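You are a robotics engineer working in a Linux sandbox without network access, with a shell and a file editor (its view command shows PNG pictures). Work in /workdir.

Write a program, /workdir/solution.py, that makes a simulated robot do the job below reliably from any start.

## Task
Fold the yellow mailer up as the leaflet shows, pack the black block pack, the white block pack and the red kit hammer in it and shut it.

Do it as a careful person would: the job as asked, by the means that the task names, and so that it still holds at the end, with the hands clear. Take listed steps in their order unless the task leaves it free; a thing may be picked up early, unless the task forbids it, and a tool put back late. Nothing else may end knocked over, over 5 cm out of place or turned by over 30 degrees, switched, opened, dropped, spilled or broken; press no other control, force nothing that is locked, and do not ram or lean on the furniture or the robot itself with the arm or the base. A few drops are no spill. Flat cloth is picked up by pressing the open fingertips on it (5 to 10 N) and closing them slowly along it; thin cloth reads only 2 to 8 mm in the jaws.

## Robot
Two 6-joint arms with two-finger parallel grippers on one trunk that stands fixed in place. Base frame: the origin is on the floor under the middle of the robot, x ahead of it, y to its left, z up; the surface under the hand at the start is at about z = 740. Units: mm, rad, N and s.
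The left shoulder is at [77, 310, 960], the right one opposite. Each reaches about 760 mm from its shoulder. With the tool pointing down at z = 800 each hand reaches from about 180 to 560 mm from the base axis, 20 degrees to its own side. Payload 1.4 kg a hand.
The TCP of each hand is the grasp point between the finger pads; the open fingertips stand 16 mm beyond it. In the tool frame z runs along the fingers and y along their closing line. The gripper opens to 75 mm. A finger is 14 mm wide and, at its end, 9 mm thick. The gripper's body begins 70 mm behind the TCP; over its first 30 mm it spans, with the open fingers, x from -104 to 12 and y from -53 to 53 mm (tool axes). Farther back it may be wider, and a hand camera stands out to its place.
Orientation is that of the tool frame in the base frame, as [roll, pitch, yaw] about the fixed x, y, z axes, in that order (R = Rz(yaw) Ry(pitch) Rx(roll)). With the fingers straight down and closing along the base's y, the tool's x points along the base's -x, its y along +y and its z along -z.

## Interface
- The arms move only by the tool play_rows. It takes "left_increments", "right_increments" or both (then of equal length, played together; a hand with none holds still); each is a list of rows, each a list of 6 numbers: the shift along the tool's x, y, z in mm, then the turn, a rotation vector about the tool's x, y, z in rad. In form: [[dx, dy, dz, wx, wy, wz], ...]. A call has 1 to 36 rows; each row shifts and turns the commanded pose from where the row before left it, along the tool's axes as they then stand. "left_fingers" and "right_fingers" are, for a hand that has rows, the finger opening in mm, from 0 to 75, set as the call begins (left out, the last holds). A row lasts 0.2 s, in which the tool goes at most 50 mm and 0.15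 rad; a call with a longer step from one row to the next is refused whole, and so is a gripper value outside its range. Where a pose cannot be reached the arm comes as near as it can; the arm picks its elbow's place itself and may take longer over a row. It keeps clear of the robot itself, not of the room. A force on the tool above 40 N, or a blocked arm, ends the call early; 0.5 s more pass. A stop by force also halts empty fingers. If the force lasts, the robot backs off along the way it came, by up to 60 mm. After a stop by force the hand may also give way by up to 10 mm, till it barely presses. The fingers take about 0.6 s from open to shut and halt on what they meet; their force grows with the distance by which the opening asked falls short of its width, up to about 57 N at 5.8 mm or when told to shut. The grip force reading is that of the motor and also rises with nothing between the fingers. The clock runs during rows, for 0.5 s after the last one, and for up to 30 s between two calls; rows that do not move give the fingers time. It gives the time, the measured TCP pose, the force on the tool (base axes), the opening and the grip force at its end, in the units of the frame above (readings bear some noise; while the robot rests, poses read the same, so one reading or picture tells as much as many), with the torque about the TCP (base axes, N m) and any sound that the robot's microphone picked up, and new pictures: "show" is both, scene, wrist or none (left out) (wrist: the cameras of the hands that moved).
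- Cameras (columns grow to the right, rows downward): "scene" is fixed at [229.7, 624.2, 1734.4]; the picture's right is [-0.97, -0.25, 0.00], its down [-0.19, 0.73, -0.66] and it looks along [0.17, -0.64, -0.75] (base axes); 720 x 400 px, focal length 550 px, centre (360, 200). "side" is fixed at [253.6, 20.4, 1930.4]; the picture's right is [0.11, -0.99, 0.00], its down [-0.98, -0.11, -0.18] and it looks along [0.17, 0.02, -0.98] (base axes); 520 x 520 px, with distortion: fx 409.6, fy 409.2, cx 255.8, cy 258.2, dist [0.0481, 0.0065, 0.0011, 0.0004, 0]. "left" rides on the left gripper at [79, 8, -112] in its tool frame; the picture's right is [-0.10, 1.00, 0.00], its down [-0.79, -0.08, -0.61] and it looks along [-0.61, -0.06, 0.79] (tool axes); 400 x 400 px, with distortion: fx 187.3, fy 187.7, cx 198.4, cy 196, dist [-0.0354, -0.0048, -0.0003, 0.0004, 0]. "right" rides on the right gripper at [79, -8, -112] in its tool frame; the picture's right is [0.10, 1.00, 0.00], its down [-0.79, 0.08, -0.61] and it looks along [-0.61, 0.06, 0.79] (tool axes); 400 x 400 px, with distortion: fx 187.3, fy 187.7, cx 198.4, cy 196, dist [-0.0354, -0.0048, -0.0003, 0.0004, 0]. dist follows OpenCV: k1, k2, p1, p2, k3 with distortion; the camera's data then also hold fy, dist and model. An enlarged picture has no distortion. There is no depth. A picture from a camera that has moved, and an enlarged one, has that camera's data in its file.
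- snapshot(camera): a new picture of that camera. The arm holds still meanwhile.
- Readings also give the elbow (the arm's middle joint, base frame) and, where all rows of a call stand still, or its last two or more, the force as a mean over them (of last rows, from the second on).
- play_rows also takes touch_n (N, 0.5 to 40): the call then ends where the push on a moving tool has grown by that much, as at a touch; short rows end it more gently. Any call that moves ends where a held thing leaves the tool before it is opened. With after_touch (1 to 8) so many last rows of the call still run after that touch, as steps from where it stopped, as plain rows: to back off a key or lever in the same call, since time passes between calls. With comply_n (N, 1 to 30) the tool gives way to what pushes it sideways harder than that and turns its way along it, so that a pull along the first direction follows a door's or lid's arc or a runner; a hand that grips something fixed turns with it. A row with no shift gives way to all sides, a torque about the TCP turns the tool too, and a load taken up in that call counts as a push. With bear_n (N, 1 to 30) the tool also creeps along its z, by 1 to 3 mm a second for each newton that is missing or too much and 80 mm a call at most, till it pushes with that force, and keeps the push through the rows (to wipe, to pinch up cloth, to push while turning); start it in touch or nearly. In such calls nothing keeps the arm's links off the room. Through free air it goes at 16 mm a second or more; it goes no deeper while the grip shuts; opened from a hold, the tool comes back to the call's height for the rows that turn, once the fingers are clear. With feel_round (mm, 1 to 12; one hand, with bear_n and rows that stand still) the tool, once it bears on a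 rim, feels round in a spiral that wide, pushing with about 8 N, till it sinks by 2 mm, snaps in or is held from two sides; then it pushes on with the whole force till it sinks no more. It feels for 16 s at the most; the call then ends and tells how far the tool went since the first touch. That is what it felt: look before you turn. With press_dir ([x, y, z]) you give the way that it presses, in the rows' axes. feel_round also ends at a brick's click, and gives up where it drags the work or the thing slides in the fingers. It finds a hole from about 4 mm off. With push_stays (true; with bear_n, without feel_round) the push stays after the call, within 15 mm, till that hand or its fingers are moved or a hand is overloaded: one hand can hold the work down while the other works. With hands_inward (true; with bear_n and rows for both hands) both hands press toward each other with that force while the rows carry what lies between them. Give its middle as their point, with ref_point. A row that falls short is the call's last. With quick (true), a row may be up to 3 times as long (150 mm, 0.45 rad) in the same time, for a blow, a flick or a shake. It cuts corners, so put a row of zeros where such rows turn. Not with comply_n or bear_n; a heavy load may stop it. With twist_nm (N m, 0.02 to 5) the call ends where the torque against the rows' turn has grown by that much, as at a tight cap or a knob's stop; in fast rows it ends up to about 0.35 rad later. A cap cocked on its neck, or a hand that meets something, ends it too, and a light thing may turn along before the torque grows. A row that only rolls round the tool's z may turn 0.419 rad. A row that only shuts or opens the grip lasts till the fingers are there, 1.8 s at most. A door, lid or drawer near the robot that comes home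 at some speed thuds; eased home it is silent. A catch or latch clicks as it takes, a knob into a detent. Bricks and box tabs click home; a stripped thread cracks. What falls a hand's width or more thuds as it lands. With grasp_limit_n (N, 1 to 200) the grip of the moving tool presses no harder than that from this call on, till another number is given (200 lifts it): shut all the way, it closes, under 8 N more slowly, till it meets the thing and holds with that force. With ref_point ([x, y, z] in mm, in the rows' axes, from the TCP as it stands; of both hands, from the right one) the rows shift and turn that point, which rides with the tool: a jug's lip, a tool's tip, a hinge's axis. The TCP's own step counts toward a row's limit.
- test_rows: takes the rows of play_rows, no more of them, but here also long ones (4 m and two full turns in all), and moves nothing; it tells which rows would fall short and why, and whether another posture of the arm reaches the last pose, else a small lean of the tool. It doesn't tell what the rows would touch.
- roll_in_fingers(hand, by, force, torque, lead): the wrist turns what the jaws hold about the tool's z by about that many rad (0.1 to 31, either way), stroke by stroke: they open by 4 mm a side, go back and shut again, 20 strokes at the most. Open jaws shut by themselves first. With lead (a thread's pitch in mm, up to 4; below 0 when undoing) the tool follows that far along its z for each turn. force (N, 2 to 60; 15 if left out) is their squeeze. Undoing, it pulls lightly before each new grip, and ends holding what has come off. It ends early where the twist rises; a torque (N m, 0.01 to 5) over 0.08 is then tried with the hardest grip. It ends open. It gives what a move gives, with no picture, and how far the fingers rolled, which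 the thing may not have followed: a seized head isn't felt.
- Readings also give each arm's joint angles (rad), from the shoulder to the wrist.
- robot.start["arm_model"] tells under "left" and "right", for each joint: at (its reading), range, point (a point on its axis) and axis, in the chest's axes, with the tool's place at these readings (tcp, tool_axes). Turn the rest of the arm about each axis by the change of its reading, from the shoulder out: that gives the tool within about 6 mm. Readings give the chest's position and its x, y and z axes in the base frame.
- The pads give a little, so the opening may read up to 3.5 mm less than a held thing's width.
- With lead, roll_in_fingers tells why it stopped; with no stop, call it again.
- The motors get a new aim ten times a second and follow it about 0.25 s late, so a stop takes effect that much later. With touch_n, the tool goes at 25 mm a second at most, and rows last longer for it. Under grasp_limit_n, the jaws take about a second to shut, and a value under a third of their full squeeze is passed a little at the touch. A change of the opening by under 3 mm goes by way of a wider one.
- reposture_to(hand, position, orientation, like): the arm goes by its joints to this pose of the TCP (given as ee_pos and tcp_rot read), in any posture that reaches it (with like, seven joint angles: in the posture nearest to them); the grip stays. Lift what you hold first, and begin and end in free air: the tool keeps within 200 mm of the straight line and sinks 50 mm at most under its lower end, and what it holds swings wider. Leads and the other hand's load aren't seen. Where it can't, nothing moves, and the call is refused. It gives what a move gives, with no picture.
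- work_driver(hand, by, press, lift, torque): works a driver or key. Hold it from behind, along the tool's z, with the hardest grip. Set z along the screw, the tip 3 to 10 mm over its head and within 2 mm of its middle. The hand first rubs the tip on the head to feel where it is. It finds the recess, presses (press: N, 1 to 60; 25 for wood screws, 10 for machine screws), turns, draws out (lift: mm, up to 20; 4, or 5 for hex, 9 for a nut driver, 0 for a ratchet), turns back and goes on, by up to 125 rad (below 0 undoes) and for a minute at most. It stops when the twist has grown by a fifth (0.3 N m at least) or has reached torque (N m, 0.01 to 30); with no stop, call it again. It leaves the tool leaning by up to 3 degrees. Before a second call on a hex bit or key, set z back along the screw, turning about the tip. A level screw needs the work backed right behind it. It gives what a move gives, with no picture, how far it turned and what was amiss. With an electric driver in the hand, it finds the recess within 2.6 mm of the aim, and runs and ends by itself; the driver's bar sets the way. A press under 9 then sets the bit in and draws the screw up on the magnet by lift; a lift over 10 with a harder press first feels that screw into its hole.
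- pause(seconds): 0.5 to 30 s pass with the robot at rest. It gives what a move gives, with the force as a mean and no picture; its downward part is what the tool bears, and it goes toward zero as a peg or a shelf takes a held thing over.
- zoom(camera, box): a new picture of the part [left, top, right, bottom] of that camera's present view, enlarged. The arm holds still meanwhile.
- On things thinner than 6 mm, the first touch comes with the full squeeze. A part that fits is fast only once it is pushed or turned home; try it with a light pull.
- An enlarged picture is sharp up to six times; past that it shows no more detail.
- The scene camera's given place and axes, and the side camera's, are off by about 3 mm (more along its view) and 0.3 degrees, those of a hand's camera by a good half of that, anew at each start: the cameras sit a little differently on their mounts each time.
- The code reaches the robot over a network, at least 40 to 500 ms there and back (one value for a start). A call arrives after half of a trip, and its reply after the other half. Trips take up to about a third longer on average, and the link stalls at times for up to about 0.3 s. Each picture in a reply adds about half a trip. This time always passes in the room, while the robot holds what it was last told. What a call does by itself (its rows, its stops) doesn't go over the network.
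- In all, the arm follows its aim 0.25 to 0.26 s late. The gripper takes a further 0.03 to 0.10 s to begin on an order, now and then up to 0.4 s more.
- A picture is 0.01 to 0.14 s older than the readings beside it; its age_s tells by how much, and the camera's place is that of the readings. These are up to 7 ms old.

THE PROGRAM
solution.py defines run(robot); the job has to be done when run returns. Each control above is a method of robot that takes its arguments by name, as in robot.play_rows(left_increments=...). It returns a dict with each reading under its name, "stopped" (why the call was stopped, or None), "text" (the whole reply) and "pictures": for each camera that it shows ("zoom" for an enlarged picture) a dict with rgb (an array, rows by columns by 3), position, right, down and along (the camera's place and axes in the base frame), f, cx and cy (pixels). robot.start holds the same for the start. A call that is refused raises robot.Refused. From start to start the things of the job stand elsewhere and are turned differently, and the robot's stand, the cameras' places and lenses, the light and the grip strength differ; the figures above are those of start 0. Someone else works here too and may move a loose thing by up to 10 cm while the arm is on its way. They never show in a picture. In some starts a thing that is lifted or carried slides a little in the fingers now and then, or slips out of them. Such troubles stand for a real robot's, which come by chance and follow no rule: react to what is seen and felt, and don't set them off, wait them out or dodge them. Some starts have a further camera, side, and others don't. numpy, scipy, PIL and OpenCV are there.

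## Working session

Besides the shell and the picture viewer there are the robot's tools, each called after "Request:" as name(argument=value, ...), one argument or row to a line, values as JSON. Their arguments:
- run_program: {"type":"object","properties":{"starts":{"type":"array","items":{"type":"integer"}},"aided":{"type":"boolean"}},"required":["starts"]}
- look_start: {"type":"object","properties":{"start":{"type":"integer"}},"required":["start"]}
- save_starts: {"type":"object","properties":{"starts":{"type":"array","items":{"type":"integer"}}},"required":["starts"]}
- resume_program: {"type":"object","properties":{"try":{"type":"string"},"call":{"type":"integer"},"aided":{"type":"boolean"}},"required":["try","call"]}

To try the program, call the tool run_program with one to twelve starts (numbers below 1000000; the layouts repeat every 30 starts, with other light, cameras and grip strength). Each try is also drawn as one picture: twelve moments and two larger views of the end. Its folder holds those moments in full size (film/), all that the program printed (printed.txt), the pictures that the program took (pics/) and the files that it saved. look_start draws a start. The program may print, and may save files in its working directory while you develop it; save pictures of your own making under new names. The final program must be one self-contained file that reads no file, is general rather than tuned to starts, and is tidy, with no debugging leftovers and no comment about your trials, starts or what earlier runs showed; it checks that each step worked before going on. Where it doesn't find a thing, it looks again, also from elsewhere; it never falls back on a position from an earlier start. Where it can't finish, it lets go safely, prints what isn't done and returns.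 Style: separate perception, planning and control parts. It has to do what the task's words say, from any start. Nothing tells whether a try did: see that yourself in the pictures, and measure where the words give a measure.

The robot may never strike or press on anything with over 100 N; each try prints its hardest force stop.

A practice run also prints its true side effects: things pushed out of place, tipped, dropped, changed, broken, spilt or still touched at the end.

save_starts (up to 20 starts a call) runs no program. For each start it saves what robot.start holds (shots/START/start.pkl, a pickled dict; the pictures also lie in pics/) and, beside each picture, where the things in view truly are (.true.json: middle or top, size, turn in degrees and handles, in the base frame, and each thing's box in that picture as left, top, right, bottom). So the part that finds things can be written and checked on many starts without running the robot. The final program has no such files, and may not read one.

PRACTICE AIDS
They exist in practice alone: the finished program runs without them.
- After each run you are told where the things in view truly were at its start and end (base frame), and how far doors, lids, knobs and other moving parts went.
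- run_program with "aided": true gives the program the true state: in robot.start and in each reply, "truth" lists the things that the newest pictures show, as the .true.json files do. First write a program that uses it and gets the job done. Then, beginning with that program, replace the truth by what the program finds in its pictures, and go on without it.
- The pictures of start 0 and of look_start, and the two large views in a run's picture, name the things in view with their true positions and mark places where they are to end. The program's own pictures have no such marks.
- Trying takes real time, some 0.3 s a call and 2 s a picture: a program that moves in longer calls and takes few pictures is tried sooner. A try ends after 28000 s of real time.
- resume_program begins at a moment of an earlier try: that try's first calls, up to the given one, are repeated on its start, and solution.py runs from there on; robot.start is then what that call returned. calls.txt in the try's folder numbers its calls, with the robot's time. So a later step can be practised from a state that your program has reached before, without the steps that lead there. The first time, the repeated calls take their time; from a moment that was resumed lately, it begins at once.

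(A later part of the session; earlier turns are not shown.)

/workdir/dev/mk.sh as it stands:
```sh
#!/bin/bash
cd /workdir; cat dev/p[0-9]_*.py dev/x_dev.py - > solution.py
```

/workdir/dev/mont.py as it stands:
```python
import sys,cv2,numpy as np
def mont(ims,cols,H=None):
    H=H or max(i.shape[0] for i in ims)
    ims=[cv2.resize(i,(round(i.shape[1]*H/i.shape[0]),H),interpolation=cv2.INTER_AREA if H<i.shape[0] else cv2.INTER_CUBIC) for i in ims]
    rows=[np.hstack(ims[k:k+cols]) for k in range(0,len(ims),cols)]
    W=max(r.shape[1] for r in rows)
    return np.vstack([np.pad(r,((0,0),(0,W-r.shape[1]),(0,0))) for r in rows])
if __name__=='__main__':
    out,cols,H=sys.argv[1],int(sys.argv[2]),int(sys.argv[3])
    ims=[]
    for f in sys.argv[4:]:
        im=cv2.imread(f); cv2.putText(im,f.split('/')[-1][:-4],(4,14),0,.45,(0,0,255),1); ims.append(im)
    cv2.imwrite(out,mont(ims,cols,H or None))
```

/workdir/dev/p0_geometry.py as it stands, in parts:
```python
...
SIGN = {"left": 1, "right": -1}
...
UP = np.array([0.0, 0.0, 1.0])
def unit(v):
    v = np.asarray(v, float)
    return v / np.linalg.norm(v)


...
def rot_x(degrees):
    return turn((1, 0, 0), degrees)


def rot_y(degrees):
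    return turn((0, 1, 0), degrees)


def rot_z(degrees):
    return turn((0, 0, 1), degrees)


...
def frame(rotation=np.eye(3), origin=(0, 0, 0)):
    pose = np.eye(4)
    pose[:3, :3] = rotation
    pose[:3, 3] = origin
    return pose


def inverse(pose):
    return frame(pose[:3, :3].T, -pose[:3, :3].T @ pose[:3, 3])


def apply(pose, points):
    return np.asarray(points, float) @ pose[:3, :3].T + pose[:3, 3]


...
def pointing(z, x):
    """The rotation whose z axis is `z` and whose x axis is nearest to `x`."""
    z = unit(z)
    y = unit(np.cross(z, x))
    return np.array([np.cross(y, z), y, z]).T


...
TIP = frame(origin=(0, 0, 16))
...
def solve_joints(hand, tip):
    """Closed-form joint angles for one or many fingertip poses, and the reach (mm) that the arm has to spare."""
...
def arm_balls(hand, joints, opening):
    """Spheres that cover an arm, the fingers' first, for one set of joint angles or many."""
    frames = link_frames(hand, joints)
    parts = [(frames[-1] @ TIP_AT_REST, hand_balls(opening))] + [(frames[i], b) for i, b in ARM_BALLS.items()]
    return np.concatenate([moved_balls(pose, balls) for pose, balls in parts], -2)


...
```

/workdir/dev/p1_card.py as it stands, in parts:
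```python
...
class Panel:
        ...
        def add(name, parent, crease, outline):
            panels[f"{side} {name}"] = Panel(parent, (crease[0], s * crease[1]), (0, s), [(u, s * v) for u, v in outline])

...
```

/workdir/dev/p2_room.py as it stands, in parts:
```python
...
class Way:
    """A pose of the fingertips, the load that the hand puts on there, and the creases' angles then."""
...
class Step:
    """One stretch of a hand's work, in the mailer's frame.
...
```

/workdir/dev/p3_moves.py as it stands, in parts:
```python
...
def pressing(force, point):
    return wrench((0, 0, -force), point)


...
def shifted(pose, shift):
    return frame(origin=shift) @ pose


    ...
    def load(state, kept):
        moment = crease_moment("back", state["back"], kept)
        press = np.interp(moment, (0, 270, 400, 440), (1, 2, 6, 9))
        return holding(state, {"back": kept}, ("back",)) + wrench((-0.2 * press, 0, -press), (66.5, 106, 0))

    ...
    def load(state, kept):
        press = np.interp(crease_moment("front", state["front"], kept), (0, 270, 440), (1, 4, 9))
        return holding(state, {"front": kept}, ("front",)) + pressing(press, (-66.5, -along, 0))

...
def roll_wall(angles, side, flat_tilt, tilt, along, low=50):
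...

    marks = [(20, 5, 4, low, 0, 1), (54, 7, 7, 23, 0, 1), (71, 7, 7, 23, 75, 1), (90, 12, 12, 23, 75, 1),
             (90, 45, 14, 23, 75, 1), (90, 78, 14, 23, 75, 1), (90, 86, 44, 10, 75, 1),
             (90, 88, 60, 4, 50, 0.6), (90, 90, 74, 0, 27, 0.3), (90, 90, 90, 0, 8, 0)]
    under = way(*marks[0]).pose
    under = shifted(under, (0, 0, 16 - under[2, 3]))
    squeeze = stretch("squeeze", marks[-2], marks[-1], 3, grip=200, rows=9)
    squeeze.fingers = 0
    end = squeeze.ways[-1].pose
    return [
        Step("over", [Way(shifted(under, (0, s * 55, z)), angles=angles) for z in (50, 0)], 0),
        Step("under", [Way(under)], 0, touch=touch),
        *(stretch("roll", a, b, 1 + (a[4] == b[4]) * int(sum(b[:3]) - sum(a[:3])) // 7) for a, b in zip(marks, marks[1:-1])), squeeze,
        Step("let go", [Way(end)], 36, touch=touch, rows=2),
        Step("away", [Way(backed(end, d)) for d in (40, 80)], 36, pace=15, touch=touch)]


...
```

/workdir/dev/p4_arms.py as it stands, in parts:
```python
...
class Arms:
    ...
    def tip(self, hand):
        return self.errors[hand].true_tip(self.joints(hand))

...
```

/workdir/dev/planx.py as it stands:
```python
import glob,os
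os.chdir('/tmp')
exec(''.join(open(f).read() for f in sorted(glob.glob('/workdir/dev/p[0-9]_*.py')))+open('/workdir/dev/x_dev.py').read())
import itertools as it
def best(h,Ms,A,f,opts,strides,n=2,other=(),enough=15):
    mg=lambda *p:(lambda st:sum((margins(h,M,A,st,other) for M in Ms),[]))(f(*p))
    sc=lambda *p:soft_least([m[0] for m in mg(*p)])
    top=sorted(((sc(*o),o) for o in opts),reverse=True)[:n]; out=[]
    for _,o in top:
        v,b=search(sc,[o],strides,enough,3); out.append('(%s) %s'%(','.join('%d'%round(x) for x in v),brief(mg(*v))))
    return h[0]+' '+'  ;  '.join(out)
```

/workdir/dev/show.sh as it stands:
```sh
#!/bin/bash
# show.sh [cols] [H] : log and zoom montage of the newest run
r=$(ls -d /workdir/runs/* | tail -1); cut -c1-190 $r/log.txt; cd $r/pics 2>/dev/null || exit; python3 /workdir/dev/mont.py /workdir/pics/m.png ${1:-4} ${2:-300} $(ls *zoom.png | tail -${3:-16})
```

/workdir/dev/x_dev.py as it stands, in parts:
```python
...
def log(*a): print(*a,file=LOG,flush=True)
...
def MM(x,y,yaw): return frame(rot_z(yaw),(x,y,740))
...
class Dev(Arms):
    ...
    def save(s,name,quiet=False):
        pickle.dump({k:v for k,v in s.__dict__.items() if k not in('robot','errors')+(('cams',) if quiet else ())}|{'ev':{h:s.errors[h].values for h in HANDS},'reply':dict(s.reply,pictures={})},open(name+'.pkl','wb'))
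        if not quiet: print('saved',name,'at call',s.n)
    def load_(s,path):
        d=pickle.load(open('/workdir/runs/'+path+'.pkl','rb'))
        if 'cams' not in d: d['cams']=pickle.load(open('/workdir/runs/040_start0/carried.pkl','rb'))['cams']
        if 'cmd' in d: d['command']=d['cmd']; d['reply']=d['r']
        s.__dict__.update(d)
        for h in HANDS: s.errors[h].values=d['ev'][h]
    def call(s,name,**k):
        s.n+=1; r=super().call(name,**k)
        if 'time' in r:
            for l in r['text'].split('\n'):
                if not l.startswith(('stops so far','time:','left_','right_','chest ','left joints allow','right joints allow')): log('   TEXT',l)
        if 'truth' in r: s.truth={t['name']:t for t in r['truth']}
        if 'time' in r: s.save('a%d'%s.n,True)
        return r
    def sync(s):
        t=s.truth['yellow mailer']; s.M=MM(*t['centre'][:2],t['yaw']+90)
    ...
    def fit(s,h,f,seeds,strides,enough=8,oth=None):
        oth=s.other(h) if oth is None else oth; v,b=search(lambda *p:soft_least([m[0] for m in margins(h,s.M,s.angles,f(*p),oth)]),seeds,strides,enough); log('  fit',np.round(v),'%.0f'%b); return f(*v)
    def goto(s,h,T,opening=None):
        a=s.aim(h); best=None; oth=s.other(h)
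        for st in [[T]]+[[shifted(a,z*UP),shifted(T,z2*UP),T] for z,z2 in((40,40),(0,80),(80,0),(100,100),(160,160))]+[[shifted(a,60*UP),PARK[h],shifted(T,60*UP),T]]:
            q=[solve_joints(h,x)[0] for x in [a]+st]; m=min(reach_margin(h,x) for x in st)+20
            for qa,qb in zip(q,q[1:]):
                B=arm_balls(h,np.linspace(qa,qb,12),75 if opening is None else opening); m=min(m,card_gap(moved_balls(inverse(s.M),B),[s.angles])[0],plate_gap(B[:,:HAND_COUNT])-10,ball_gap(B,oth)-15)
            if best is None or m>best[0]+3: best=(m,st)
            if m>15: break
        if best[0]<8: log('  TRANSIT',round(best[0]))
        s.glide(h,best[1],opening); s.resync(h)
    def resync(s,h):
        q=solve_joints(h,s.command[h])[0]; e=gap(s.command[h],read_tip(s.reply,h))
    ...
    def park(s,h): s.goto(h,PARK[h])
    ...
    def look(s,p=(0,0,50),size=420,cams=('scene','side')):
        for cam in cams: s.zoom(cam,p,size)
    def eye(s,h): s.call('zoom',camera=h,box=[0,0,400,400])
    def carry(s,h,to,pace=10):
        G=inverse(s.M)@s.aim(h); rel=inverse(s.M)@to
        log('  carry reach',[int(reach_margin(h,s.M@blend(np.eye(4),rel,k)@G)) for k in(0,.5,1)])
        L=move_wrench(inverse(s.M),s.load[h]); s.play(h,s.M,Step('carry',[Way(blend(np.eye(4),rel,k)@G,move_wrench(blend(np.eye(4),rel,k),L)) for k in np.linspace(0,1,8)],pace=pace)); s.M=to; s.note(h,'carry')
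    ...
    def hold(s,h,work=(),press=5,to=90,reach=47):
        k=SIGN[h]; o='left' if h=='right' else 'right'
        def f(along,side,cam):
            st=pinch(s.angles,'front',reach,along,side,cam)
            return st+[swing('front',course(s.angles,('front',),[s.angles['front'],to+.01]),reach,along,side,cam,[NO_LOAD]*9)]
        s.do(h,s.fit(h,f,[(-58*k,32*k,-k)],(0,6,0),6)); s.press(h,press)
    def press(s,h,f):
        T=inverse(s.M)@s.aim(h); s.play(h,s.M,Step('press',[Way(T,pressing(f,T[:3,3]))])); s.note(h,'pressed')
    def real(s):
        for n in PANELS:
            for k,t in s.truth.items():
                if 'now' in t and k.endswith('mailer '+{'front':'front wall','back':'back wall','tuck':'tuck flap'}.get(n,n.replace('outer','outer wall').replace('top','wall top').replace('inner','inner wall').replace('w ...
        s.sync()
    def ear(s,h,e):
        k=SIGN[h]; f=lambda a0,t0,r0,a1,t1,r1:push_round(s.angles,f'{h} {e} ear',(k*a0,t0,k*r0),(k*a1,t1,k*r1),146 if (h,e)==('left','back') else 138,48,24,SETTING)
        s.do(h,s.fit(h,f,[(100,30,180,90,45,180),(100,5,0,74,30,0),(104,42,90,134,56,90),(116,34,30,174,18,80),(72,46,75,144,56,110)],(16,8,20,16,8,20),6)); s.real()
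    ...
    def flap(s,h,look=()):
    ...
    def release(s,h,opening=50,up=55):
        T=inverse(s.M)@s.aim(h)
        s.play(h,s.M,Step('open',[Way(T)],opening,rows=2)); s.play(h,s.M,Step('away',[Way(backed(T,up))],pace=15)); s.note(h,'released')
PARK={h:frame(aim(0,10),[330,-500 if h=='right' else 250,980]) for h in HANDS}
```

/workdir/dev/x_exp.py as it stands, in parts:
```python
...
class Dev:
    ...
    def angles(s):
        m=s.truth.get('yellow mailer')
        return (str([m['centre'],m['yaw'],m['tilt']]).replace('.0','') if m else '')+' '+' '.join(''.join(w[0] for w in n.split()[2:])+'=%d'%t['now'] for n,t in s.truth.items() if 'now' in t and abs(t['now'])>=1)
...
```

```bash
cd /workdir; grep -il -E "click|sound|heard|thud" runs/*/log.txt runs/*/printed.txt runs/*/calls.txt | head; cat dev/geo.py; python3 - <<'E'
import pickle
d=pickle.load(open('/workdir/runs/064_start0/a188.pkl','rb')) if __import__('os').path.exists('/workdir/runs/064_start0/a188.pkl') else None
for t in d['reply']['truth']: print({k:v for k,v in t.items() if k!='boxes' and k!='box'})
print(d['reply'].keys())
E
```

```text
import numpy as np, cv2
from scipy.spatial.transform import Rotation as Rot
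from scipy.optimize import least_squares
from scipy.ndimage import map_coordinates
np.set_printoptions(precision=2,suppress=True,linewidth=200)
DOWN=np.diag([-1.,1,-1])
def Rz(a): return Rot.from_euler('z',a,degrees=True).as_matrix()
def Ry(a): return Rot.from_euler('y',a,degrees=True).as_matrix()
def Rx(a): return Rot.from_euler('x',a,degrees=True).as_matrix()
def TT(R=np.eye(3),p=(0,0,0)):
    T=np.eye(4);T[:3,:3]=R;T[:3,3]=p;return T
def inv(T): return TT(T[:3,:3].T,-T[:3,:3].T@T[:3,3])
def ap(T,P): return np.asarray(P)@T[:3,:3].T+T[:3,3]
def about(p,a,ang):
    R=Rot.from_rotvec(np.array(a,float)*ang).as_matrix(); return TT(R,np.array(p)-R@p)
SIDE={'left':1,'right':-1}
JP=np.array([[60,0,-41],[80,0,0],[80,0,264],[325,0,324],[364.5,0,250],[325,0,214.7]],float)
JA=np.array([[0,0,1],[0,1,0],[0,1,0],[0,1,0],[1,0,0],[0,0,1]],float)
def joints(r,h):
    q=np.array(r[h+'_joint angles'])[[0,1,3,4,5,6]]-np.array([0,0,1,1,1,0])*np.pi/2; s=SIDE[h]
    return q*[-s,1,1,1,s,s]
def chain(h,q):
    T=TT(p=[0,300*SIDE[h],960]); out=[]
    for i in range(6): T=T@about(JP[i],JA[i],q[i]); out.append(T)
    return out
def fk(h,q): return chain(h,q)[-1]@TT(DOWN,[281,0,83.7])
def tool(r,h): return TT(Rot.from_euler('xyz',r[h+'_tcp_rot']).as_matrix(),r[h+'_ee_pos'])
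def camT(c): 
    R=np.array([c['right'],c['down'],c['along']]).T; u,_,v=np.linalg.svd(R); return TT(u@v,c['position'])
def pix(c,Q):
    x,y=Q[...,0]/Q[...,2],Q[...,1]/Q[...,2]
    if 'dist' in c:
        k1,k2,p1,p2,k3=c['dist']; r=np.minimum(x*x+y*y,3); g=1+k1*r+k2*r*r+k3*r**3
        x,y=x*g+2*p1*x*y+p2*(r+2*x*x),y*g+p1*(r+2*y*y)+2*p2*x*y
    return np.stack([c['f']*x+c['cx'],c.get('fy',c['f'])*y+c['cy']],-1)
HALF=[(-137.7,11),(-137.7,106),(-135.5,106),(-133,143),(-119.5,167.5),(-74,167.5),(-69.7,163.5),None,(-68.2,168),(-68.2,180.2),(-64,180.2),(-61,255.3),(-48,255.3),None,(-22,255.3),(22,255.3),None,(48,255.3),(61,255.3),(64,180.2),(68.2,180.2),(68.2,168),None,(69.7,163.5),(74,167.5),(119.5,167.5),(133,143),(135.3,110),None,(142,104),(144.5,113),(152.5,128),(171,145),(194.5,159),(239,159),(260,98),(267.3,98),None,(268,92.7),(310,92.7),(319,91),(326,86),(330.7,79),(332.5,70),(332.5,0)]
def outline(step=5):
    P=[];N=[]
    segs=[(a,b) for a,b in zip(HALF,HALF[1:]) if a and b]
    for s in (-1,1):
        o=[(21,99.7),(49,99.7),(49,104.3),(21,104.3)]
        q=[(s*u,v) for u,v in o][::s]
        segs+=[(q[0],q[1]),(q[2],q[3]),(q[1],q[2]),(q[3],q[0])]
    for a,b in segs:
        a=np.array(a,float);b=np.array(b,float);L=np.linalg.norm(b-a);n=max(1,int(L/step));d=(b-a)/L
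        for t in (np.arange(n)+.5)/n:
            for s in(1,-1):
                p=a+t*(b-a); P.append([p[0],s*p[1],2.8]); N.append([-d[1],s*d[0],0])
    return np.array(P),np.array(N)
def yellow(rgb):
    f=rgb.astype(np.float32); return (f[...,0]+f[...,1])/2-f[...,2]
def ymask(rgb):
    f=cv2.GaussianBlur(rgb.astype(np.float32),(0,0),.7); return (f[...,2]<.5*f[...,1])&(f[...,0]>60)&(f[...,1]>.62*f[...,0])&(f[...,1]<f[...,0])
def delta(x): return TT(Rot.from_rotvec(x[3:6]).as_matrix(),x[:3])
def edgefit(c,T,ranges=(25,14,8,4,3,2)):
    """T: mailer->camera"""
    P,N=outline(); Y=cv2.GaussianBlur(yellow(c['rgb']),(0,0),.7); H,W=Y.shape; Mk=ymask(c['rgb']).astype(np.float32); G=c['rgb'].astype(np.float32).max(2)
    for rg in ranges:
        Q=ap(T,P); uv=pix(c,Q); n=pix(c,ap(T,P+N*.5))-uv; t=pix(c,ap(T,P+np.cross(N,[0,0,1])*.5))-uv
        t/=np.linalg.norm(t,axis=1)[:,None]; m=np.stack([-t[:,1],t[:,0]],1); m*=np.sign((m*n).sum(1))[:,None]
        ok=(Q[:,2]>30)&(uv[:,0]>3)&(uv[:,0]<W-4)&(uv[:,1]>3)&(uv[:,1]<H-4)
        if 'self' in c: ok[ok]&=~c['self'][uv[ok,1].astype(int),uv[ok,0].astype(int)]
        s=np.arange(-rg,rg+.01,.25); S=uv[:,None]+s[None,:,None]*m[:,None]
        def at(I,o): return map_coordinates(I,[S[...,1]+o*m[:,None,1],S[...,0]+o*m[:,None,0]],order=1,mode='nearest')
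        g=(at(Y,-.75)-at(Y,.75))*at(Mk,-2)
        if 'self' in c: g*=1-at(c['self'].astype(np.float32),0)
        k=(g*np.exp(-.5*(s/rg)**2)).argmax(1); i=np.arange(len(k)); ok&=g[i,k]>14
        for _ in range(6):
            k=np.clip(k,1,len(s)-2); k=k+(g[i,k+1]>g[i,k])*1-(g[i,k-1]>g[i,k])*1
        k=np.clip(k,1,len(s)-2); w=np.maximum(g-.6*g[i,k][:,None],0)*(abs(s[None]-s[k][:,None])<1.6)
        e=uv+m*((w*s).sum(1)/(w.sum(1)+1e-9))[:,None]
        f=lambda x:((pix(c,ap(T@delta(x*[1,1,1,.01,.01,.01]),P[ok]))-e[ok])*m[ok]).sum(1)
        r=least_squares(f,np.zeros(6),loss='cauchy',f_scale=max(.3,rg/8)); T=T@delta(r.x*[1,1,1,.01,.01,.01])
    return T,r.fun,ok,uv
{'name': 'yellow mailer', 'centre': [400.0, -254.0, 741.0], 'size': [216.0, 133.0, 3.0], 'yaw': -101.0, 'tilt': 0, 'foot_top_z': [740.0, 743.0]}
{'name': 'black block pack', 'centre': [414.0, 159.0, 756.0], 'size': [88.0, 54.0, 17.0], 'yaw': -121.0, 'tilt': 0, 'foot_top_z': [748.0, 765.0]}
{'name': 'yellow mailer inside', 'top': [404.0, -255.0, 743.0], 'size': [172.0, 106.0], 'yaw': -101.0}
{'name': 'white block pack', 'centre': [490.0, 122.0, 756.0], 'size': [88.0, 54.0, 17.0], 'yaw': -118.0, 'tilt': 0, 'foot_top_z': [748.0, 765.0]}
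{'name': 'red kit hammer', 'centre': [605.0, 66.0, 756.0], 'size': [120.0, 58.0, 16.0], 'yaw': -26.0, 'tilt': 1, 'foot_top_z': [747.0, 764.0]}
{'name': 'yellow mailer left wall top', 'centre': [420.0, -151.0, 813.0], 'moves': 'turns', 'axis': [0.98, -0.18, 0.0], 'pivot': [420.0, -147.0, 813.0], 'now': 74.4, 'shut_open': [90.0, 0.0]}
{'name': 'yellow mailer right front ear', 'centre': [344.0, -353.0, 777.0], 'handles': [[367.0, -359.0, 774.0]], 'moves': 'turns', 'axis': [-0.04, 0.01, 1.0], 'pivot': [314.0, -345.0, 778.0], 'now': 85.2, 'shut_open': [90.0, 0.0]}
{'name': 'yellow mailer left outer wall', 'centre': [420.0, -148.0, 777.0], 'moves': 'turns', 'axis': [0.98, -0.18, 0.0], 'pivot': [420.0, -148.0, 742.0], 'now': 89.8, 'shut_open': [90.0, 0.0]}
{'name': 'yellow mailer left inner wall', 'centre': [419.0, -154.0, 779.0], 'handles': [[419.0, -155.0, 752.0]], 'moves': 'turns', 'axis': [0.98, -0.18, 0.0], 'pivot': [419.0, -154.0, 814.0], 'now': 104.8, 'shut_open': [90.0, 0.0]}
{'name': 'yellow mailer left back ear', 'centre': [459.0, -158.0, 779.0], 'handles': [[435.0, -153.0, 777.0]], 'moves': 'turns', 'axis': [0.1, -0.02, 0.99], 'pivot': [489.0, -164.0, 778.0], 'now': 89.6, 'shut_open': [90.0, 0.0]}
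{'name': 'yellow mailer front wall', 'centre': [334.0, -242.0, 777.0], 'moves': 'turns', 'axis': [0.18, 0.98, 0.0], 'pivot': [335.0, -242.0, 741.0], 'now': 87.7, 'shut_open': [90.0, 0.0]}
{'name': 'yellow mailer left front ear', 'centre': [383.0, -144.0, 777.0], 'handles': [[407.0, -148.0, 774.0]], 'moves': 'turns', 'axis': [0.04, -0.01, -1.0], 'pivot': [353.0, -139.0, 778.0], 'now': 89.6, 'shut_open': [90.0, 0.0]}
{'name': 'yellow mailer left lid wing', 'centre': [502.0, -147.0, 878.0], 'handles': [[508.0, -121.0, 891.0]], 'moves': 'turns', 'axis': [0.1, -0.02, 1.0], 'pivot': [497.0, -173.0, 875.0], 'now': 0.4, 'shut_open': [90.0, 0.0]}
{'name': 'yellow mailer right outer wall', 'centre': [374.0, -396.0, 742.0], 'moves': 'turns', 'axis': [-0.98, 0.18, 0.0], 'pivot': [381.0, -361.0, 741.0], 'now': 0.4, 'shut_open': [90.0, 0.0]}
{'name': 'yellow mailer lid', 'centre': [479.0, -269.0, 877.0], 'moves': 'turns', 'axis': [-0.18, -0.98, 0.0], 'pivot': [473.0, -268.0, 812.0], 'now': 0.1, 'shut_open': [90.0, 0.0]}
{'name': 'yellow mailer right wall top', 'centre': [367.0, -434.0, 742.0], 'moves': 'turns', 'axis': [-0.98, 0.18, 0.0], 'pivot': [368.0, -430.0, 742.0], 'now': -0.1, 'shut_open': [90.0, 0.0]}
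dict_keys(['stopped', 'text', 'time', 'left_ee_pos', 'left_tcp_rot', 'left_wrist_force', 'left_torque', 'left_width', 'left_gripper_force', 'left_joint angles', 'left_elbow', 'right_ee_pos', 'right_tcp_rot', 'right_wrist_force', 'right_torque', 'right_width', 'right_gripper_force', 'right_joint angles', 'right_elbow', "left joints allow a turn about the tool's z of", 'chest position', 'chest axes', 'truth', 'pictures'])
```

View /workdir/start0/pics/000_side.png

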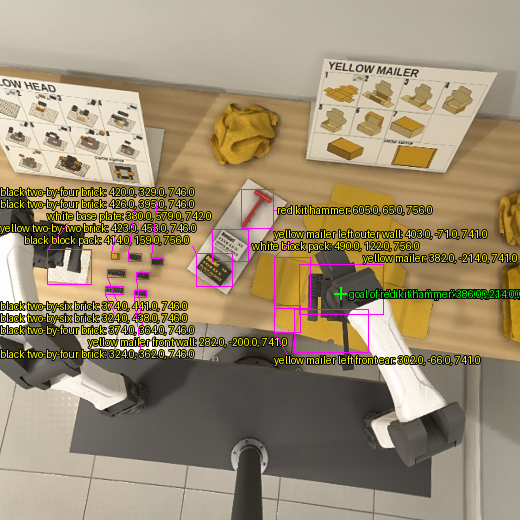

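```bash
cd /workdir; python3 - <<'E'
import re
p='dev/x_dev.py'; s=open(p).read()
s=s.replace("    def carry(s,h,to","""    def mount(s,h):
        k=SIGN[h]; u,_,v=np.linalg.svd(np.array([[-.1*k,1,0],[-.79,-.08*k,-.61],[-.61,-.06*k,.79]]).T); return inverse(TIP)@frame(u@v,(79,8*k,-112))
    def peek(s,h,p,d,dist,half=70,rolls=range(0,360,45)):
        def f(roll,a,b):
            return [Step('look',[Way(frame(pointing(-unit(d),(1,0.01,0))@rot_z(roll)@rot_x(a)@rot_y(b),np.add(p,dist*unit(d)))@inverse(s.mount(h)),angles=s.angles)],75)]
        st=s.fit(h,f,[(r,0,0) for r in rolls],(20,8,8),10); s.goto(h,s.M@st[0].ways[0].pose,75); s.call('pause',seconds=.5)
        q=apply(inverse(s.tip(h)@s.mount(h))@s.M,p); uv=q[:2]/q[2]*187+(198,196); r=half*187/q[2]
        return s.call('zoom',camera=h,box=[int(np.clip(x,0,400)) for x in(*(uv-r),*(uv+r))])
    def carry(s,h,to""")
open(p,'w').write(s)
p='dev/p3_moves.py'; s=open(p).read()
s=s.replace("""        Step("let go", [Way(end)], 36, touch=touch, rows=2),
""","""        Step("again", [Way(end), Way(high)], 14, touch=touch, rows=3),
        Step("grip", [Way(high)], 0, 8, grip=12, touch=touch, rows=6),
        Step("seat", [Way(high, pressing(11, end[:3, 3])), Way(end, pressing(22, end[:3, 3]))], None, 8, pace=4, touch=touch),
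        Step("ease", [Way(end)], 0, 8, grip=200, touch=touch, rows=5),
        Step("let go", [Way(end)], 36, touch=touch, rows=2),
""").replace("""    end = squeeze.ways[-1].pose
""","""    end = squeeze.ways[-1].pose
    high = shifted(end, 16 * UP)
""")
open(p,'w').write(s)
E
dev/mk.sh <<'E'
def run(robot):
    d=Dev(robot); d.load_('064_start0/rim'); d.last={}; d.real()
    d.press('right',0); d.release('right'); d.park('right'); d.real()
    d.peek('right',(0,100,10),(0,-.72,.7),240)
    d.park('right'); d.hold('left',press=1); d.sync(); d.carry('left',MM(400,-140,-12)); d.press('left',6); d.real()
    d.ear('right','back'); d.save('ear')
    log({k:v for k,v in d.angles.items() if abs(v)>2})
    d.flap('right',(6,)); d.park('right'); d.real(); d.look(); d.save('right_flap'); log({k:v for k,v in d.angles.items() if abs(v)>2})
E
```

```text
(no output)
```

Request:
resume_program(
  try="064_start0",
  call=188,
  aided=true,
)

```text
start 0: the program crashed; ended at 533 s after 5 calls; force stops 0; side effects: kitbox flap is still touched; kitbox left side is still touched; kitbox left roll is still touched; picture: runs/065_start0/film.png
truly, at the start (base frame, mm): yellow mailer middle [382.0, -214.0, 741.0], turned -98.0 degrees; black block pack middle [414.0, 159.0, 756.0], turned -121.0 degrees; yellow mailer inside top [386.0, -214.0, 743.0], turned -98.0 degrees; white block pack middle [490.0, 122.0, 756.0], turned -118.0 degrees; red kit hammer middle [605.0, 65.0, 756.0], turned -26.0 degrees; black two-by-six brick middle [374.0, 441.0, 746.0], turned -91.0 degrees; black two-by-six brick middle [324.0, 438.0, 746.0], turned 92.0 degrees; yellow two-by-two brick middle [423.0, 453.0, 746.0], turned 95.0 degrees; white base plate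 middle [380.0, 579.0, 742.0], turned -88.0 degrees; black two-by-four brick middle [426.0, 395.0, 746.0], turned 86.0 degrees; yellow mailer front wall middle [282.0, -200.0, 741.0], turned to 0.0 degrees (shut 90.0, open 0.0); black two-by-four brick middle [374.0, 364.0, 746.0], turned 88.0 degrees; black two-by-four brick middle [324.0, 362.0, 746.0], turned -90.0 degrees; yellow mailer left front ear middle [302.0, -66.0, 741.0], turned to -0.0 degrees (shut 90.0, open 0.0); yellow mailer left outer wall middle [403.0, -71.0, 741.0], turned to 0.0 degrees (shut 90.0, open 0.0); black two-by-four brick middle [420.0, 329.0, 746.0], turned -88.0 degrees
truly, at the end (base frame, mm): yellow mailer middle [405.0, -184.0, 742.0], turned -99.0 degrees; black block pack middle [414.0, 159.0, 756.0], turned -121.0 degrees; yellow mailer inside top [409.0, -185.0, 743.0], turned -99.0 degrees; white block pack middle [490.0, 122.0, 756.0], turned -118.0 degrees; red kit hammer middle [605.0, 66.0, 756.0], turned -26.0 degrees; yellow mailer left wall top middle [423.0, -70.0, 815.0], turned to 39.9 degrees (shut 90.0, open 0.0); yellow mailer left inner wall middle [417.0, -106.0, 813.0], turned to 64.9 degrees (shut 90.0, open 0.0); yellow mailer left outer wall middle [422.0, -73.0, 777.0], turned to 82.2 degrees (shut 90.0, open 0.0); yellow mailer left back ear middle [466.0, -87.0, 782.0], turned to 87.3 degrees (shut 90.0, open 0.0); yellow mailer left front ear middle [384.0, -75.0, 777.0], turned to 89.9 degrees (shut 90.0, open 0.0); yellow mailer right lid wing middle [499.0, -321.0, 870.0], turned to -30.9 degrees (shut 90.0, open 0.0); yellow mailer tuck flap middle [496.0, -199.0, 956.0], turned to 64.5 degrees (shut 90.0, open 0.0); yellow mailer left lid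 wing middle [524.0, -78.0, 874.0], turned to -1.3 degrees (shut 90.0, open 0.0); yellow mailer lid middle [504.0, -200.0, 873.0], turned to -0.7 degrees (shut 90.0, open 0.0); yellow mailer front wall middle [338.0, -174.0, 777.0], turned to 87.5 degrees (shut 90.0, open 0.0); yellow mailer back wall middle [479.0, -196.0, 776.0], turned to 75.9 degrees (shut 90.0, open 0.0)
truly, parts that move: yellow mailer front wall turns from 90 (shut) to 0 (open) degrees: 0 at the start, 0 to 87.7 on the way, 87.5 at the end; yellow mailer left front ear turns from 90 (shut) to 0 (open) degrees: -0 at the start, -0 to 90 on the way, 89.9 at the end; yellow mailer left outer wall turns from 90 (shut) to 0 (open) degrees: 0 at the start, 0 to 90.3 on the way, 82.2 at the end; yellow mailer left inner wall turns from 90 (shut) to 0 (open) degrees: 106 at the start, 64.9 to 106.6 on the way, 64.9 at the end; yellow mailer left wall top turns from 90 (shut) to 0 (open) degrees: 73.2 at the start, 39.9 to 78.2 on the way, 39.9 at the end; yellow mailer left back ear turns from 90 (shut) to 0 (open) degrees: 89.6 at the start, 87.2 to 90 on the way, 87.3 at the end; yellow mailer right front ear turns from 90 (shut) to 0 (open) degrees: 85.3 at the start, 85.2 to 85.3 on the way, 85.2 at the end; yellow mailer right outer wall turns from 90 (shut) to 0 (open) degrees: 0.4 at the start, 0.4 to 0.4 on the way, 0.4 at the end
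Traceback (most recent call last):
  File "solution.py", line 1067, in run
    d.peek('right',(0,100,10),(0,-.72,.7),240)
    ~~~~~~^^^^^^^^^^^^^^^^^^^^^^^^^^^^^^^^^^^^
  File "solution.py", line 998, in peek
    st=s.fit(h,f,[(r,0,0) for r in rolls],(20,8,8),10); s.goto(h,s.M@st[0].ways[0].pose,75); s.call('pause',seconds=.5)
                                                        ~~~~~~^^^^^^^^^^^^^^^^^^^^^^^^^^^^^
  File "solution.py", line 980, in goto
    s.glide(h,best[1],opening); s.resync(h)
    ~~~~~~~^^^^^^^^^^^^^^^^^^^
  File "solution.py", line 912, in glide
    self.send({hand: poses}, **({} if opening is None else {hand + "_fingers": float(opening)}))
    ~~~~~~~~~^^^^^^^^^^^^^^^^^^^^^^^^^^^^^^^^^^^^^^^^^^^^^^^^^^^^^^^^^^^^^^^^^^^^^^^^^^^^^^^^^^^
  File "solution.py", line 887, in send
    raise Trouble(stopped)
<run_path>.Trouble: stopped in row 23 (right hand): the arm was blocked (hand on the other arm); the commanded pose is now the measured one
```

```bash
cd /workdir; dev/show.sh 2 420
```

```text
189 pressed r [-70 -60  51] err [1 0 3] 0deg f [ 0.5  1.  -3.4] w 2.2 | [400, -254, 742, -10, 0] lwt=74 rfe=85 low=89 liw=104 lbe=89 fw=87 lfe=89 bw=84
191 released r [-75 -90  94] err [-2 -1 -1] 1deg f [ 0.4  0.2 -0.1] w 49.8 | [400, -254, 741, -10, 0] 
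  fit [108.   0.   3.] -5
  TRANSIT -13
   TEXT the left forearm leant on something, up to 22 N
   TEXT stopped in row 23 (right hand): the arm was blocked (hand on the other arm); the commanded pose is now the measured one
```

View /workdir/pics/m.png

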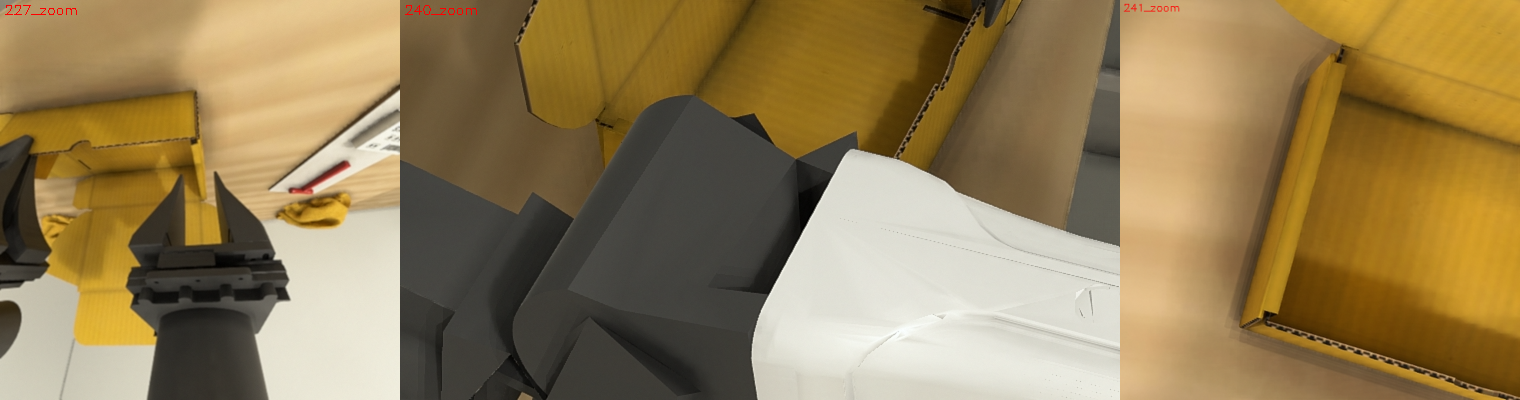

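```bash
cd /workdir; python3 - <<'E'
p='dev/x_dev.py'; s=open(p).read()
s=s.replace("        if best[0]<8: log('  TRANSIT',round(best[0]))\n","        if best[0]<8: log('  TRANSIT',round(best[0]))\n        if best[0]<-6: raise RuntimeError('transit')\n")
open(p,'w').write(s)
E
cat > /tmp/a.py <<'E'
exec(open('/workdir/dev/planx.py').read())
D=pickle.load(open('/workdir/runs/064_start0/rim.pkl','rb')); M=D['M']; A=D['angles']; print({k:round(v) for k,v in A.items() if abs(v)>2})
oth=arm_balls('left',solve_joints('left',PARK['left'])[0],0)
mount=Dev.mount(None,'right')
for d in [(0,-.72,.7),(-.3,-.6,.75),(0,-.5,.86),(-.5,-.5,.7)]:
  for dist in(240,300):
    f=lambda roll,a,b:[Step('look',[Way(frame(pointing(-unit(d),(1,0.01,0))@rot_z(roll)@rot_x(a)@rot_y(b),np.add((0,100,10),dist*unit(d)))@inverse(mount),angles=A)],75)]
    print(d,dist,best('right',[M],A,f,[(r,0,0) for r in range(0,360,45)],(20,8,8),2,oth))
E
python3 /tmp/a.py; ls runs/005_start0/pics | head -30; cat dev/cam.py
```

```text
{'front': 87, 'back': 84, 'left front ear': 90, 'left back ear': 90, 'left outer': 90, 'left top': 73, 'left inner': 106, 'right front ear': 85, 'right back ear': -27}
(0, -0.72, 0.7) 240 r (155,-8,0) 15 front@look | 39 reach@look  ;  (150,-8,-8) 18 lid@look | 39 reach@look
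(0, -0.72, 0.7) 300 r (135,0,0) 18 reach@look | 30 lid@look  ;  (160,0,0) 26 lid@look | 37 reach@look
(-0.3, -0.6, 0.75) 240 r (200,-16,0) 15 lid@look | 54 reach@look  ;  (135,-32,0) 17 reach@look | 31 front@look
(-0.3, -0.6, 0.75) 300 r (180,0,0) 30 front@look | 48 reach@look  ;  (135,0,0) 15 front@look | 18 reach@look
(0, -0.5, 0.86) 240 r (155,0,0) 22 front@look | 46 reach@look  ;  (160,0,0) 24 front@look | 48 reach@look
(0, -0.5, 0.86) 300 r (135,0,0) 24 reach@look | 32 lid@look  ;  (160,0,0) 29 lid@look | 39 reach@look
(-0.5, -0.5, 0.7) 240 r (180,0,8) 26 front@look | 46 reach@look  ;  (185,0,8) 23 left front ear@look | 48 reach@look
(-0.5, -0.5, 0.7) 300 r (180,0,0) 38 front@look | 39 reach@look  ;  (225,0,0) 24 front@look | 42 reach@look
000_left.json
000_left.png
000_right.json
000_right.png
000_scene.json
000_scene.png
000_side.json
000_side.png
002_right.json
002_right.png
005_right.json
005_right.png
008_right.json
008_right.png
010_right.json
010_right.png
013_right.json
013_right.png
016_right.json
016_right.png
021_left.json
021_left.png
023_left.json
023_left.png
026_left.json
026_left.png
028_left.json
028_left.png
031_left.json
031_left.png
import numpy as np,cv2,json
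def load(p):
    d=json.load(open(p+'.json')); d={k:(np.array(v) if isinstance(v,list) else v) for k,v in d.items()}
    d['rgb']=cv2.imread(p+'.png')[:,:,::-1]; return d
def proj(c,P):
    Q=(np.asarray(P,float)-c['position'])@np.array([c['right'],c['down'],c['along']]).T
    x,y=Q[...,0]/Q[...,2],Q[...,1]/Q[...,2]
    if 'dist' in c:
        k1,k2,p1,p2,k3=c['dist']; r=x*x+y*y; g=1+k1*r+k2*r*r+k3*r**3
        x,y=x*g+2*p1*x*y+p2*(r+2*x*x),y*g+p1*(r+2*y*y)+2*p2*x*y
    return np.stack([c['f']*x+c['cx'],c.get('fy',c['f'])*y+c['cy']],-1)
def rect(c,O,ex,ey,xr,yr,s):
    xs=np.arange(xr[0],xr[1],1/s); ys=np.arange(yr[0],yr[1],1/s)
    X,Y=np.meshgrid(xs,ys); P=np.array(O)+X[...,None]*np.array(ex)+Y[...,None]*np.array(ey)
    uv=proj(c,P).astype(np.float32)
    return cv2.remap(np.ascontiguousarray(c['rgb'][:,:,::-1]),uv[...,0],uv[...,1],cv2.INTER_CUBIC)
def grid(im,xr,yr,s,d=20):
    im=im.copy(); o=im.copy()
    for x in range(int(np.ceil(xr[0]/d))*d,xr[1],d):
        cv2.line(o,(int((x-xr[0])*s),0),(int((x-xr[0])*s),im.shape[0]),(255,0,0),1); cv2.putText(im,str(x),(int((x-xr[0])*s)+2,12),0,.4,(0,0,0),1);cv2.putText(o,str(x),(int((x-xr[0])*s)+2,12),0,.4,(0,0,0),1)
    for y in range(int(np.ceil(yr[0]/d))*d,yr[1],d):
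        cv2.line(o,(0,int((y-yr[0])*s)),(im.shape[1],int((y-yr[0])*s)),(255,0,0),1); cv2.putText(im,str(y),(2,int((y-yr[0])*s)-2),0,.4,(0,0,0),1);cv2.putText(o,str(y),(2,int((y-yr[0])*s)-2),0,.4,(0,0,0),1)
    return cv2.addWeighted(im,.75,o,.25,0)
```

```bash
cat > /tmp/a.py <<'E'
exec(open('/workdir/dev/planx.py').read())
D=pickle.load(open('/workdir/runs/065_start0/a192.pkl','rb')); print(D['M'],D['truth'].keys(),D['truth'].get('yellow mailer'),D['angles'],D['reply']['right_ee_pos'],D['reply']['left_ee_pos'])
print([ (k,v['centre']) for k,v in D['seen'].items()])
E
python3 /tmp/a.py; cd /workdir; python3 - <<'E'
import sys; sys.path.insert(0,'dev')
import cv2,numpy as np
ims=[cv2.resize(cv2.imread(f'runs/005_start0/pics/{n}.png'),None,fx=1.6,fy=1.6,interpolation=cv2.INTER_CUBIC) for n in('005_right','021_left')]
cv2.imwrite('pics/m.png',np.hstack(ims))
E
```

```text
[[   1.     0.2    0.   400. ]
 [  -0.2    1.     0.  -254. ]
 [   0.     0.     1.   740. ]
 [   0.     0.     0.     1. ]] dict_keys(['yellow mailer', 'black block pack', 'yellow mailer inside', 'white block pack', 'red kit hammer', 'yellow mailer left wall top', 'yellow mailer left outer wall', 'yellow mailer left inner wall', 'yellow mailer left back ear', 'yellow mailer left front ear', 'yellow mailer left lid wing', 'yellow mailer back wall', 'yellow mailer lid', 'yellow mailer front wall', 'yellow mailer right lid wing', 'yellow mailer tuck flap']) {'name': 'yellow mailer', 'centre': [400.0, -254.0, 741.0], 'size': [216.0, 133.0, 3.0], 'yaw': -100.0, 'tilt': 0, 'foot_top_z': [740.0, 743.0]} {'front': 87.7, 'back': 84.0, 'lid': 0.1, 'left front ear': 89.6, 'left back ear': 89.6, 'left wing': 0.4, 'left outer': 89.8, 'left top': 74.4, 'left inner': 104.8, 'right front ear': 85.2, 'right outer': 0.4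, 'tuck': 0.0, 'right back ear': -26.8, 'right wing': 0.7, 'right top': -0.1, 'right inner': 0.1} [328.2, -497.2, 997.6] [435.7, -129.4, 833.4]
[('black block pack', [414.0, 159.0, 756.0]), ('white block pack', [490.0, 122.0, 756.0]), ('red kit hammer', [605.0, 66.0, 756.0])]
```

View /workdir/pics/m.png

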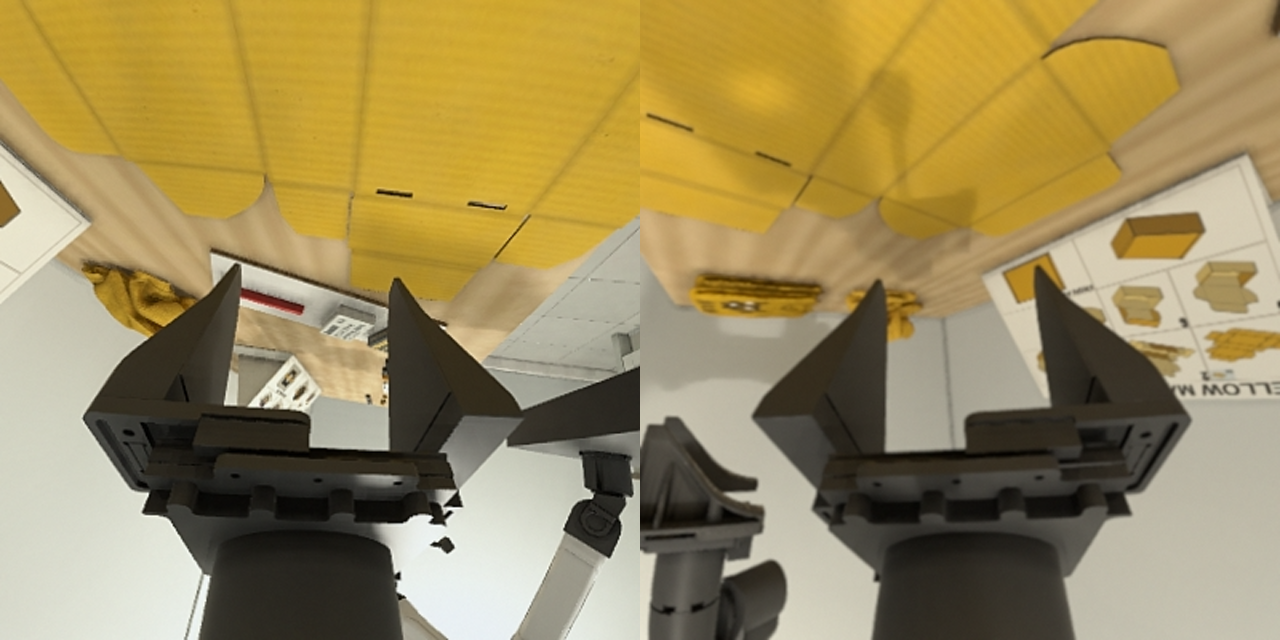

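```bash
cd /workdir; dev/mk.sh <<'E'
def run(robot):
    d=Dev(robot); d.load_('064_start0/rim'); d.last={}; d.real(); d.park('left')
    d.press('right',0); d.release('right'); d.park('right'); d.real()
    d.peek('right',(0,100,10),(0,-.72,.7),240,75,[155])
    d.peek('right',(35,100,4),(0,-.72,.7),240,30,[155])
    d.peek('right',(0,-250,3),(0,0,1),230,70)
    d.park('right'); d.real(); d.save('free')
E
```

```text
(no output)
```

Request:
resume_program(
  try="064_start0",
  call=188,
  aided=true,
)

```text
start 0: the program ran to its end; ended at 558 s after 16 calls; force stops 0; side effects: none; picture: runs/066_start0/film.png
truly, at the start (base frame, mm): yellow mailer middle [382.0, -214.0, 741.0], turned -98.0 degrees; black block pack middle [414.0, 159.0, 756.0], turned -121.0 degrees; yellow mailer inside top [386.0, -214.0, 743.0], turned -98.0 degrees; white block pack middle [490.0, 122.0, 756.0], turned -118.0 degrees; red kit hammer middle [605.0, 65.0, 756.0], turned -26.0 degrees; black two-by-six brick middle [374.0, 441.0, 746.0], turned -91.0 degrees; black two-by-six brick middle [324.0, 438.0, 746.0], turned 92.0 degrees; yellow two-by-two brick middle [423.0, 453.0, 746.0], turned 95.0 degrees; white base plate middle [380.0, 579.0, 742.0], turned -88.0 degrees; black two-by-four brick middle [426.0, 395.0, 746.0], turned 86.0 degrees; yellow mailer front wall middle [282.0, -200.0, 741.0], turned to 0.0 degrees (shut 90.0, open 0.0); black two-by-four brick middle [374.0, 364.0, 746.0], turned 88.0 degrees; black two-by-four brick middle [324.0, 362.0, 746.0], turned -90.0 degrees; yellow mailer left front ear middle [302.0, -66.0, 741.0], turned to -0.0 degrees (shut 90.0, open 0.0); yellow mailer left outer wall middle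 [403.0, -71.0, 741.0], turned to 0.0 degrees (shut 90.0, open 0.0); black two-by-four brick middle [420.0, 329.0, 746.0], turned -88.0 degrees
truly, at the end (base frame, mm): yellow mailer middle [406.0, -247.0, 741.0], turned -97.0 degrees; black block pack middle [414.0, 159.0, 756.0], turned -121.0 degrees; yellow mailer inside top [410.0, -248.0, 743.0], turned -97.0 degrees; white block pack middle [490.0, 122.0, 756.0], turned -118.0 degrees; red kit hammer middle [605.0, 66.0, 756.0], turned -26.0 degrees; yellow mailer right lid wing middle [472.0, -380.0, 878.0], turned to 0.6 degrees (shut 90.0, open 0.0); yellow mailer right inner wall middle [380.0, -467.0, 742.0], turned to 0.1 degrees (shut 90.0, open 0.0); yellow mailer right front ear middle [356.0, -350.0, 777.0], turned to 85.2 degrees (shut 90.0, open 0.0); yellow mailer right wall top middle [384.0, -429.0, 742.0], turned to -0.1 degrees (shut 90.0, open 0.0); yellow mailer right outer wall middle [389.0, -390.0, 742.0], turned to 0.0 degrees (shut 90.0, open 0.0); yellow mailer right back ear middle [471.0, -389.0, 774.0], turned to -22.6 degrees (shut 90.0, open 0.0); black two-by-four brick middle [324.0, 362.0, 746.0], turned -90.0 degrees; black two-by-four brick middle [420.0, 329.0, 746.0], turned -88.0 degrees; black two-by-four brick middle [374.0, 364.0, 746.0], turned 88.0 degrees; yellow mailer tuck flap middle [498.0, -258.0, 973.0], turned to -0.0 degrees (shut 90.0, open 0.0); yellow mailer lid middle [487.0, -257.0, 877.0], turned to -0.4 degrees (shut 90.0, open 0.0)
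truly, parts that move: yellow mailer front wall turns from 90 (shut) to 0 (open) degrees: 0 at the start, 0 to 87.7 on the way, 87.7 at the end; yellow mailer left front ear turns from 90 (shut) to 0 (open) degrees: -0 at the start, -0 to 89.6 on the way, 89.6 at the end; yellow mailer left outer wall turns from 90 (shut) to 0 (open) degrees: 0 at the start, 0 to 89.8 on the way, 89.8 at the end; yellow mailer left wall top turns from 90 (shut) to 0 (open) degrees: 74.4 at the start, 74.4 to 74.4 on the way, 74.4 at the end; yellow mailer right front ear turns from 90 (shut) to 0 (open) degrees: 85.2 at the start, 85.2 to 85.2 on the way, 85.2 at the end; yellow mailer left inner wall turns from 90 (shut) to 0 (open) degrees: 104.8 at the start, 104.8 to 104.8 on the way, 104.8 at the end; yellow mailer left back ear turns from 90 (shut) to 0 (open) degrees: 89.6 at the start, 89.6 to 89.6 on the way, 89.6 at the end; yellow mailer left lid wing turns from 90 (shut) to 0 (open) degrees: 0.4 at the start, 0.4 to 0.4 on the way, 0.4 at the end
saved free at call 204
```

```bash
cd /workdir; dev/show.sh 3 520 3
```

```text
190 pressed r [-70 -61  51] err [ 1 -1  2] 0deg f [ 0.5  1.1 -3. ] w 2.2 | [400, -254, 742, -11, 0] rfe=85 fw=87 bw=84 rbe=-22 lfe=89 liw=104
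192 released r [-73 -88  95] err [-1  1  0] 1deg f [ 0.  -0.3  0.4] w 49.6 | [400, -254, 741, -11, 0] lwt=74
  fit [155   0   0] 12
  TRANSIT -3
  fit [135. -16.   0.] 18
  fit [45  0  0] 21
```

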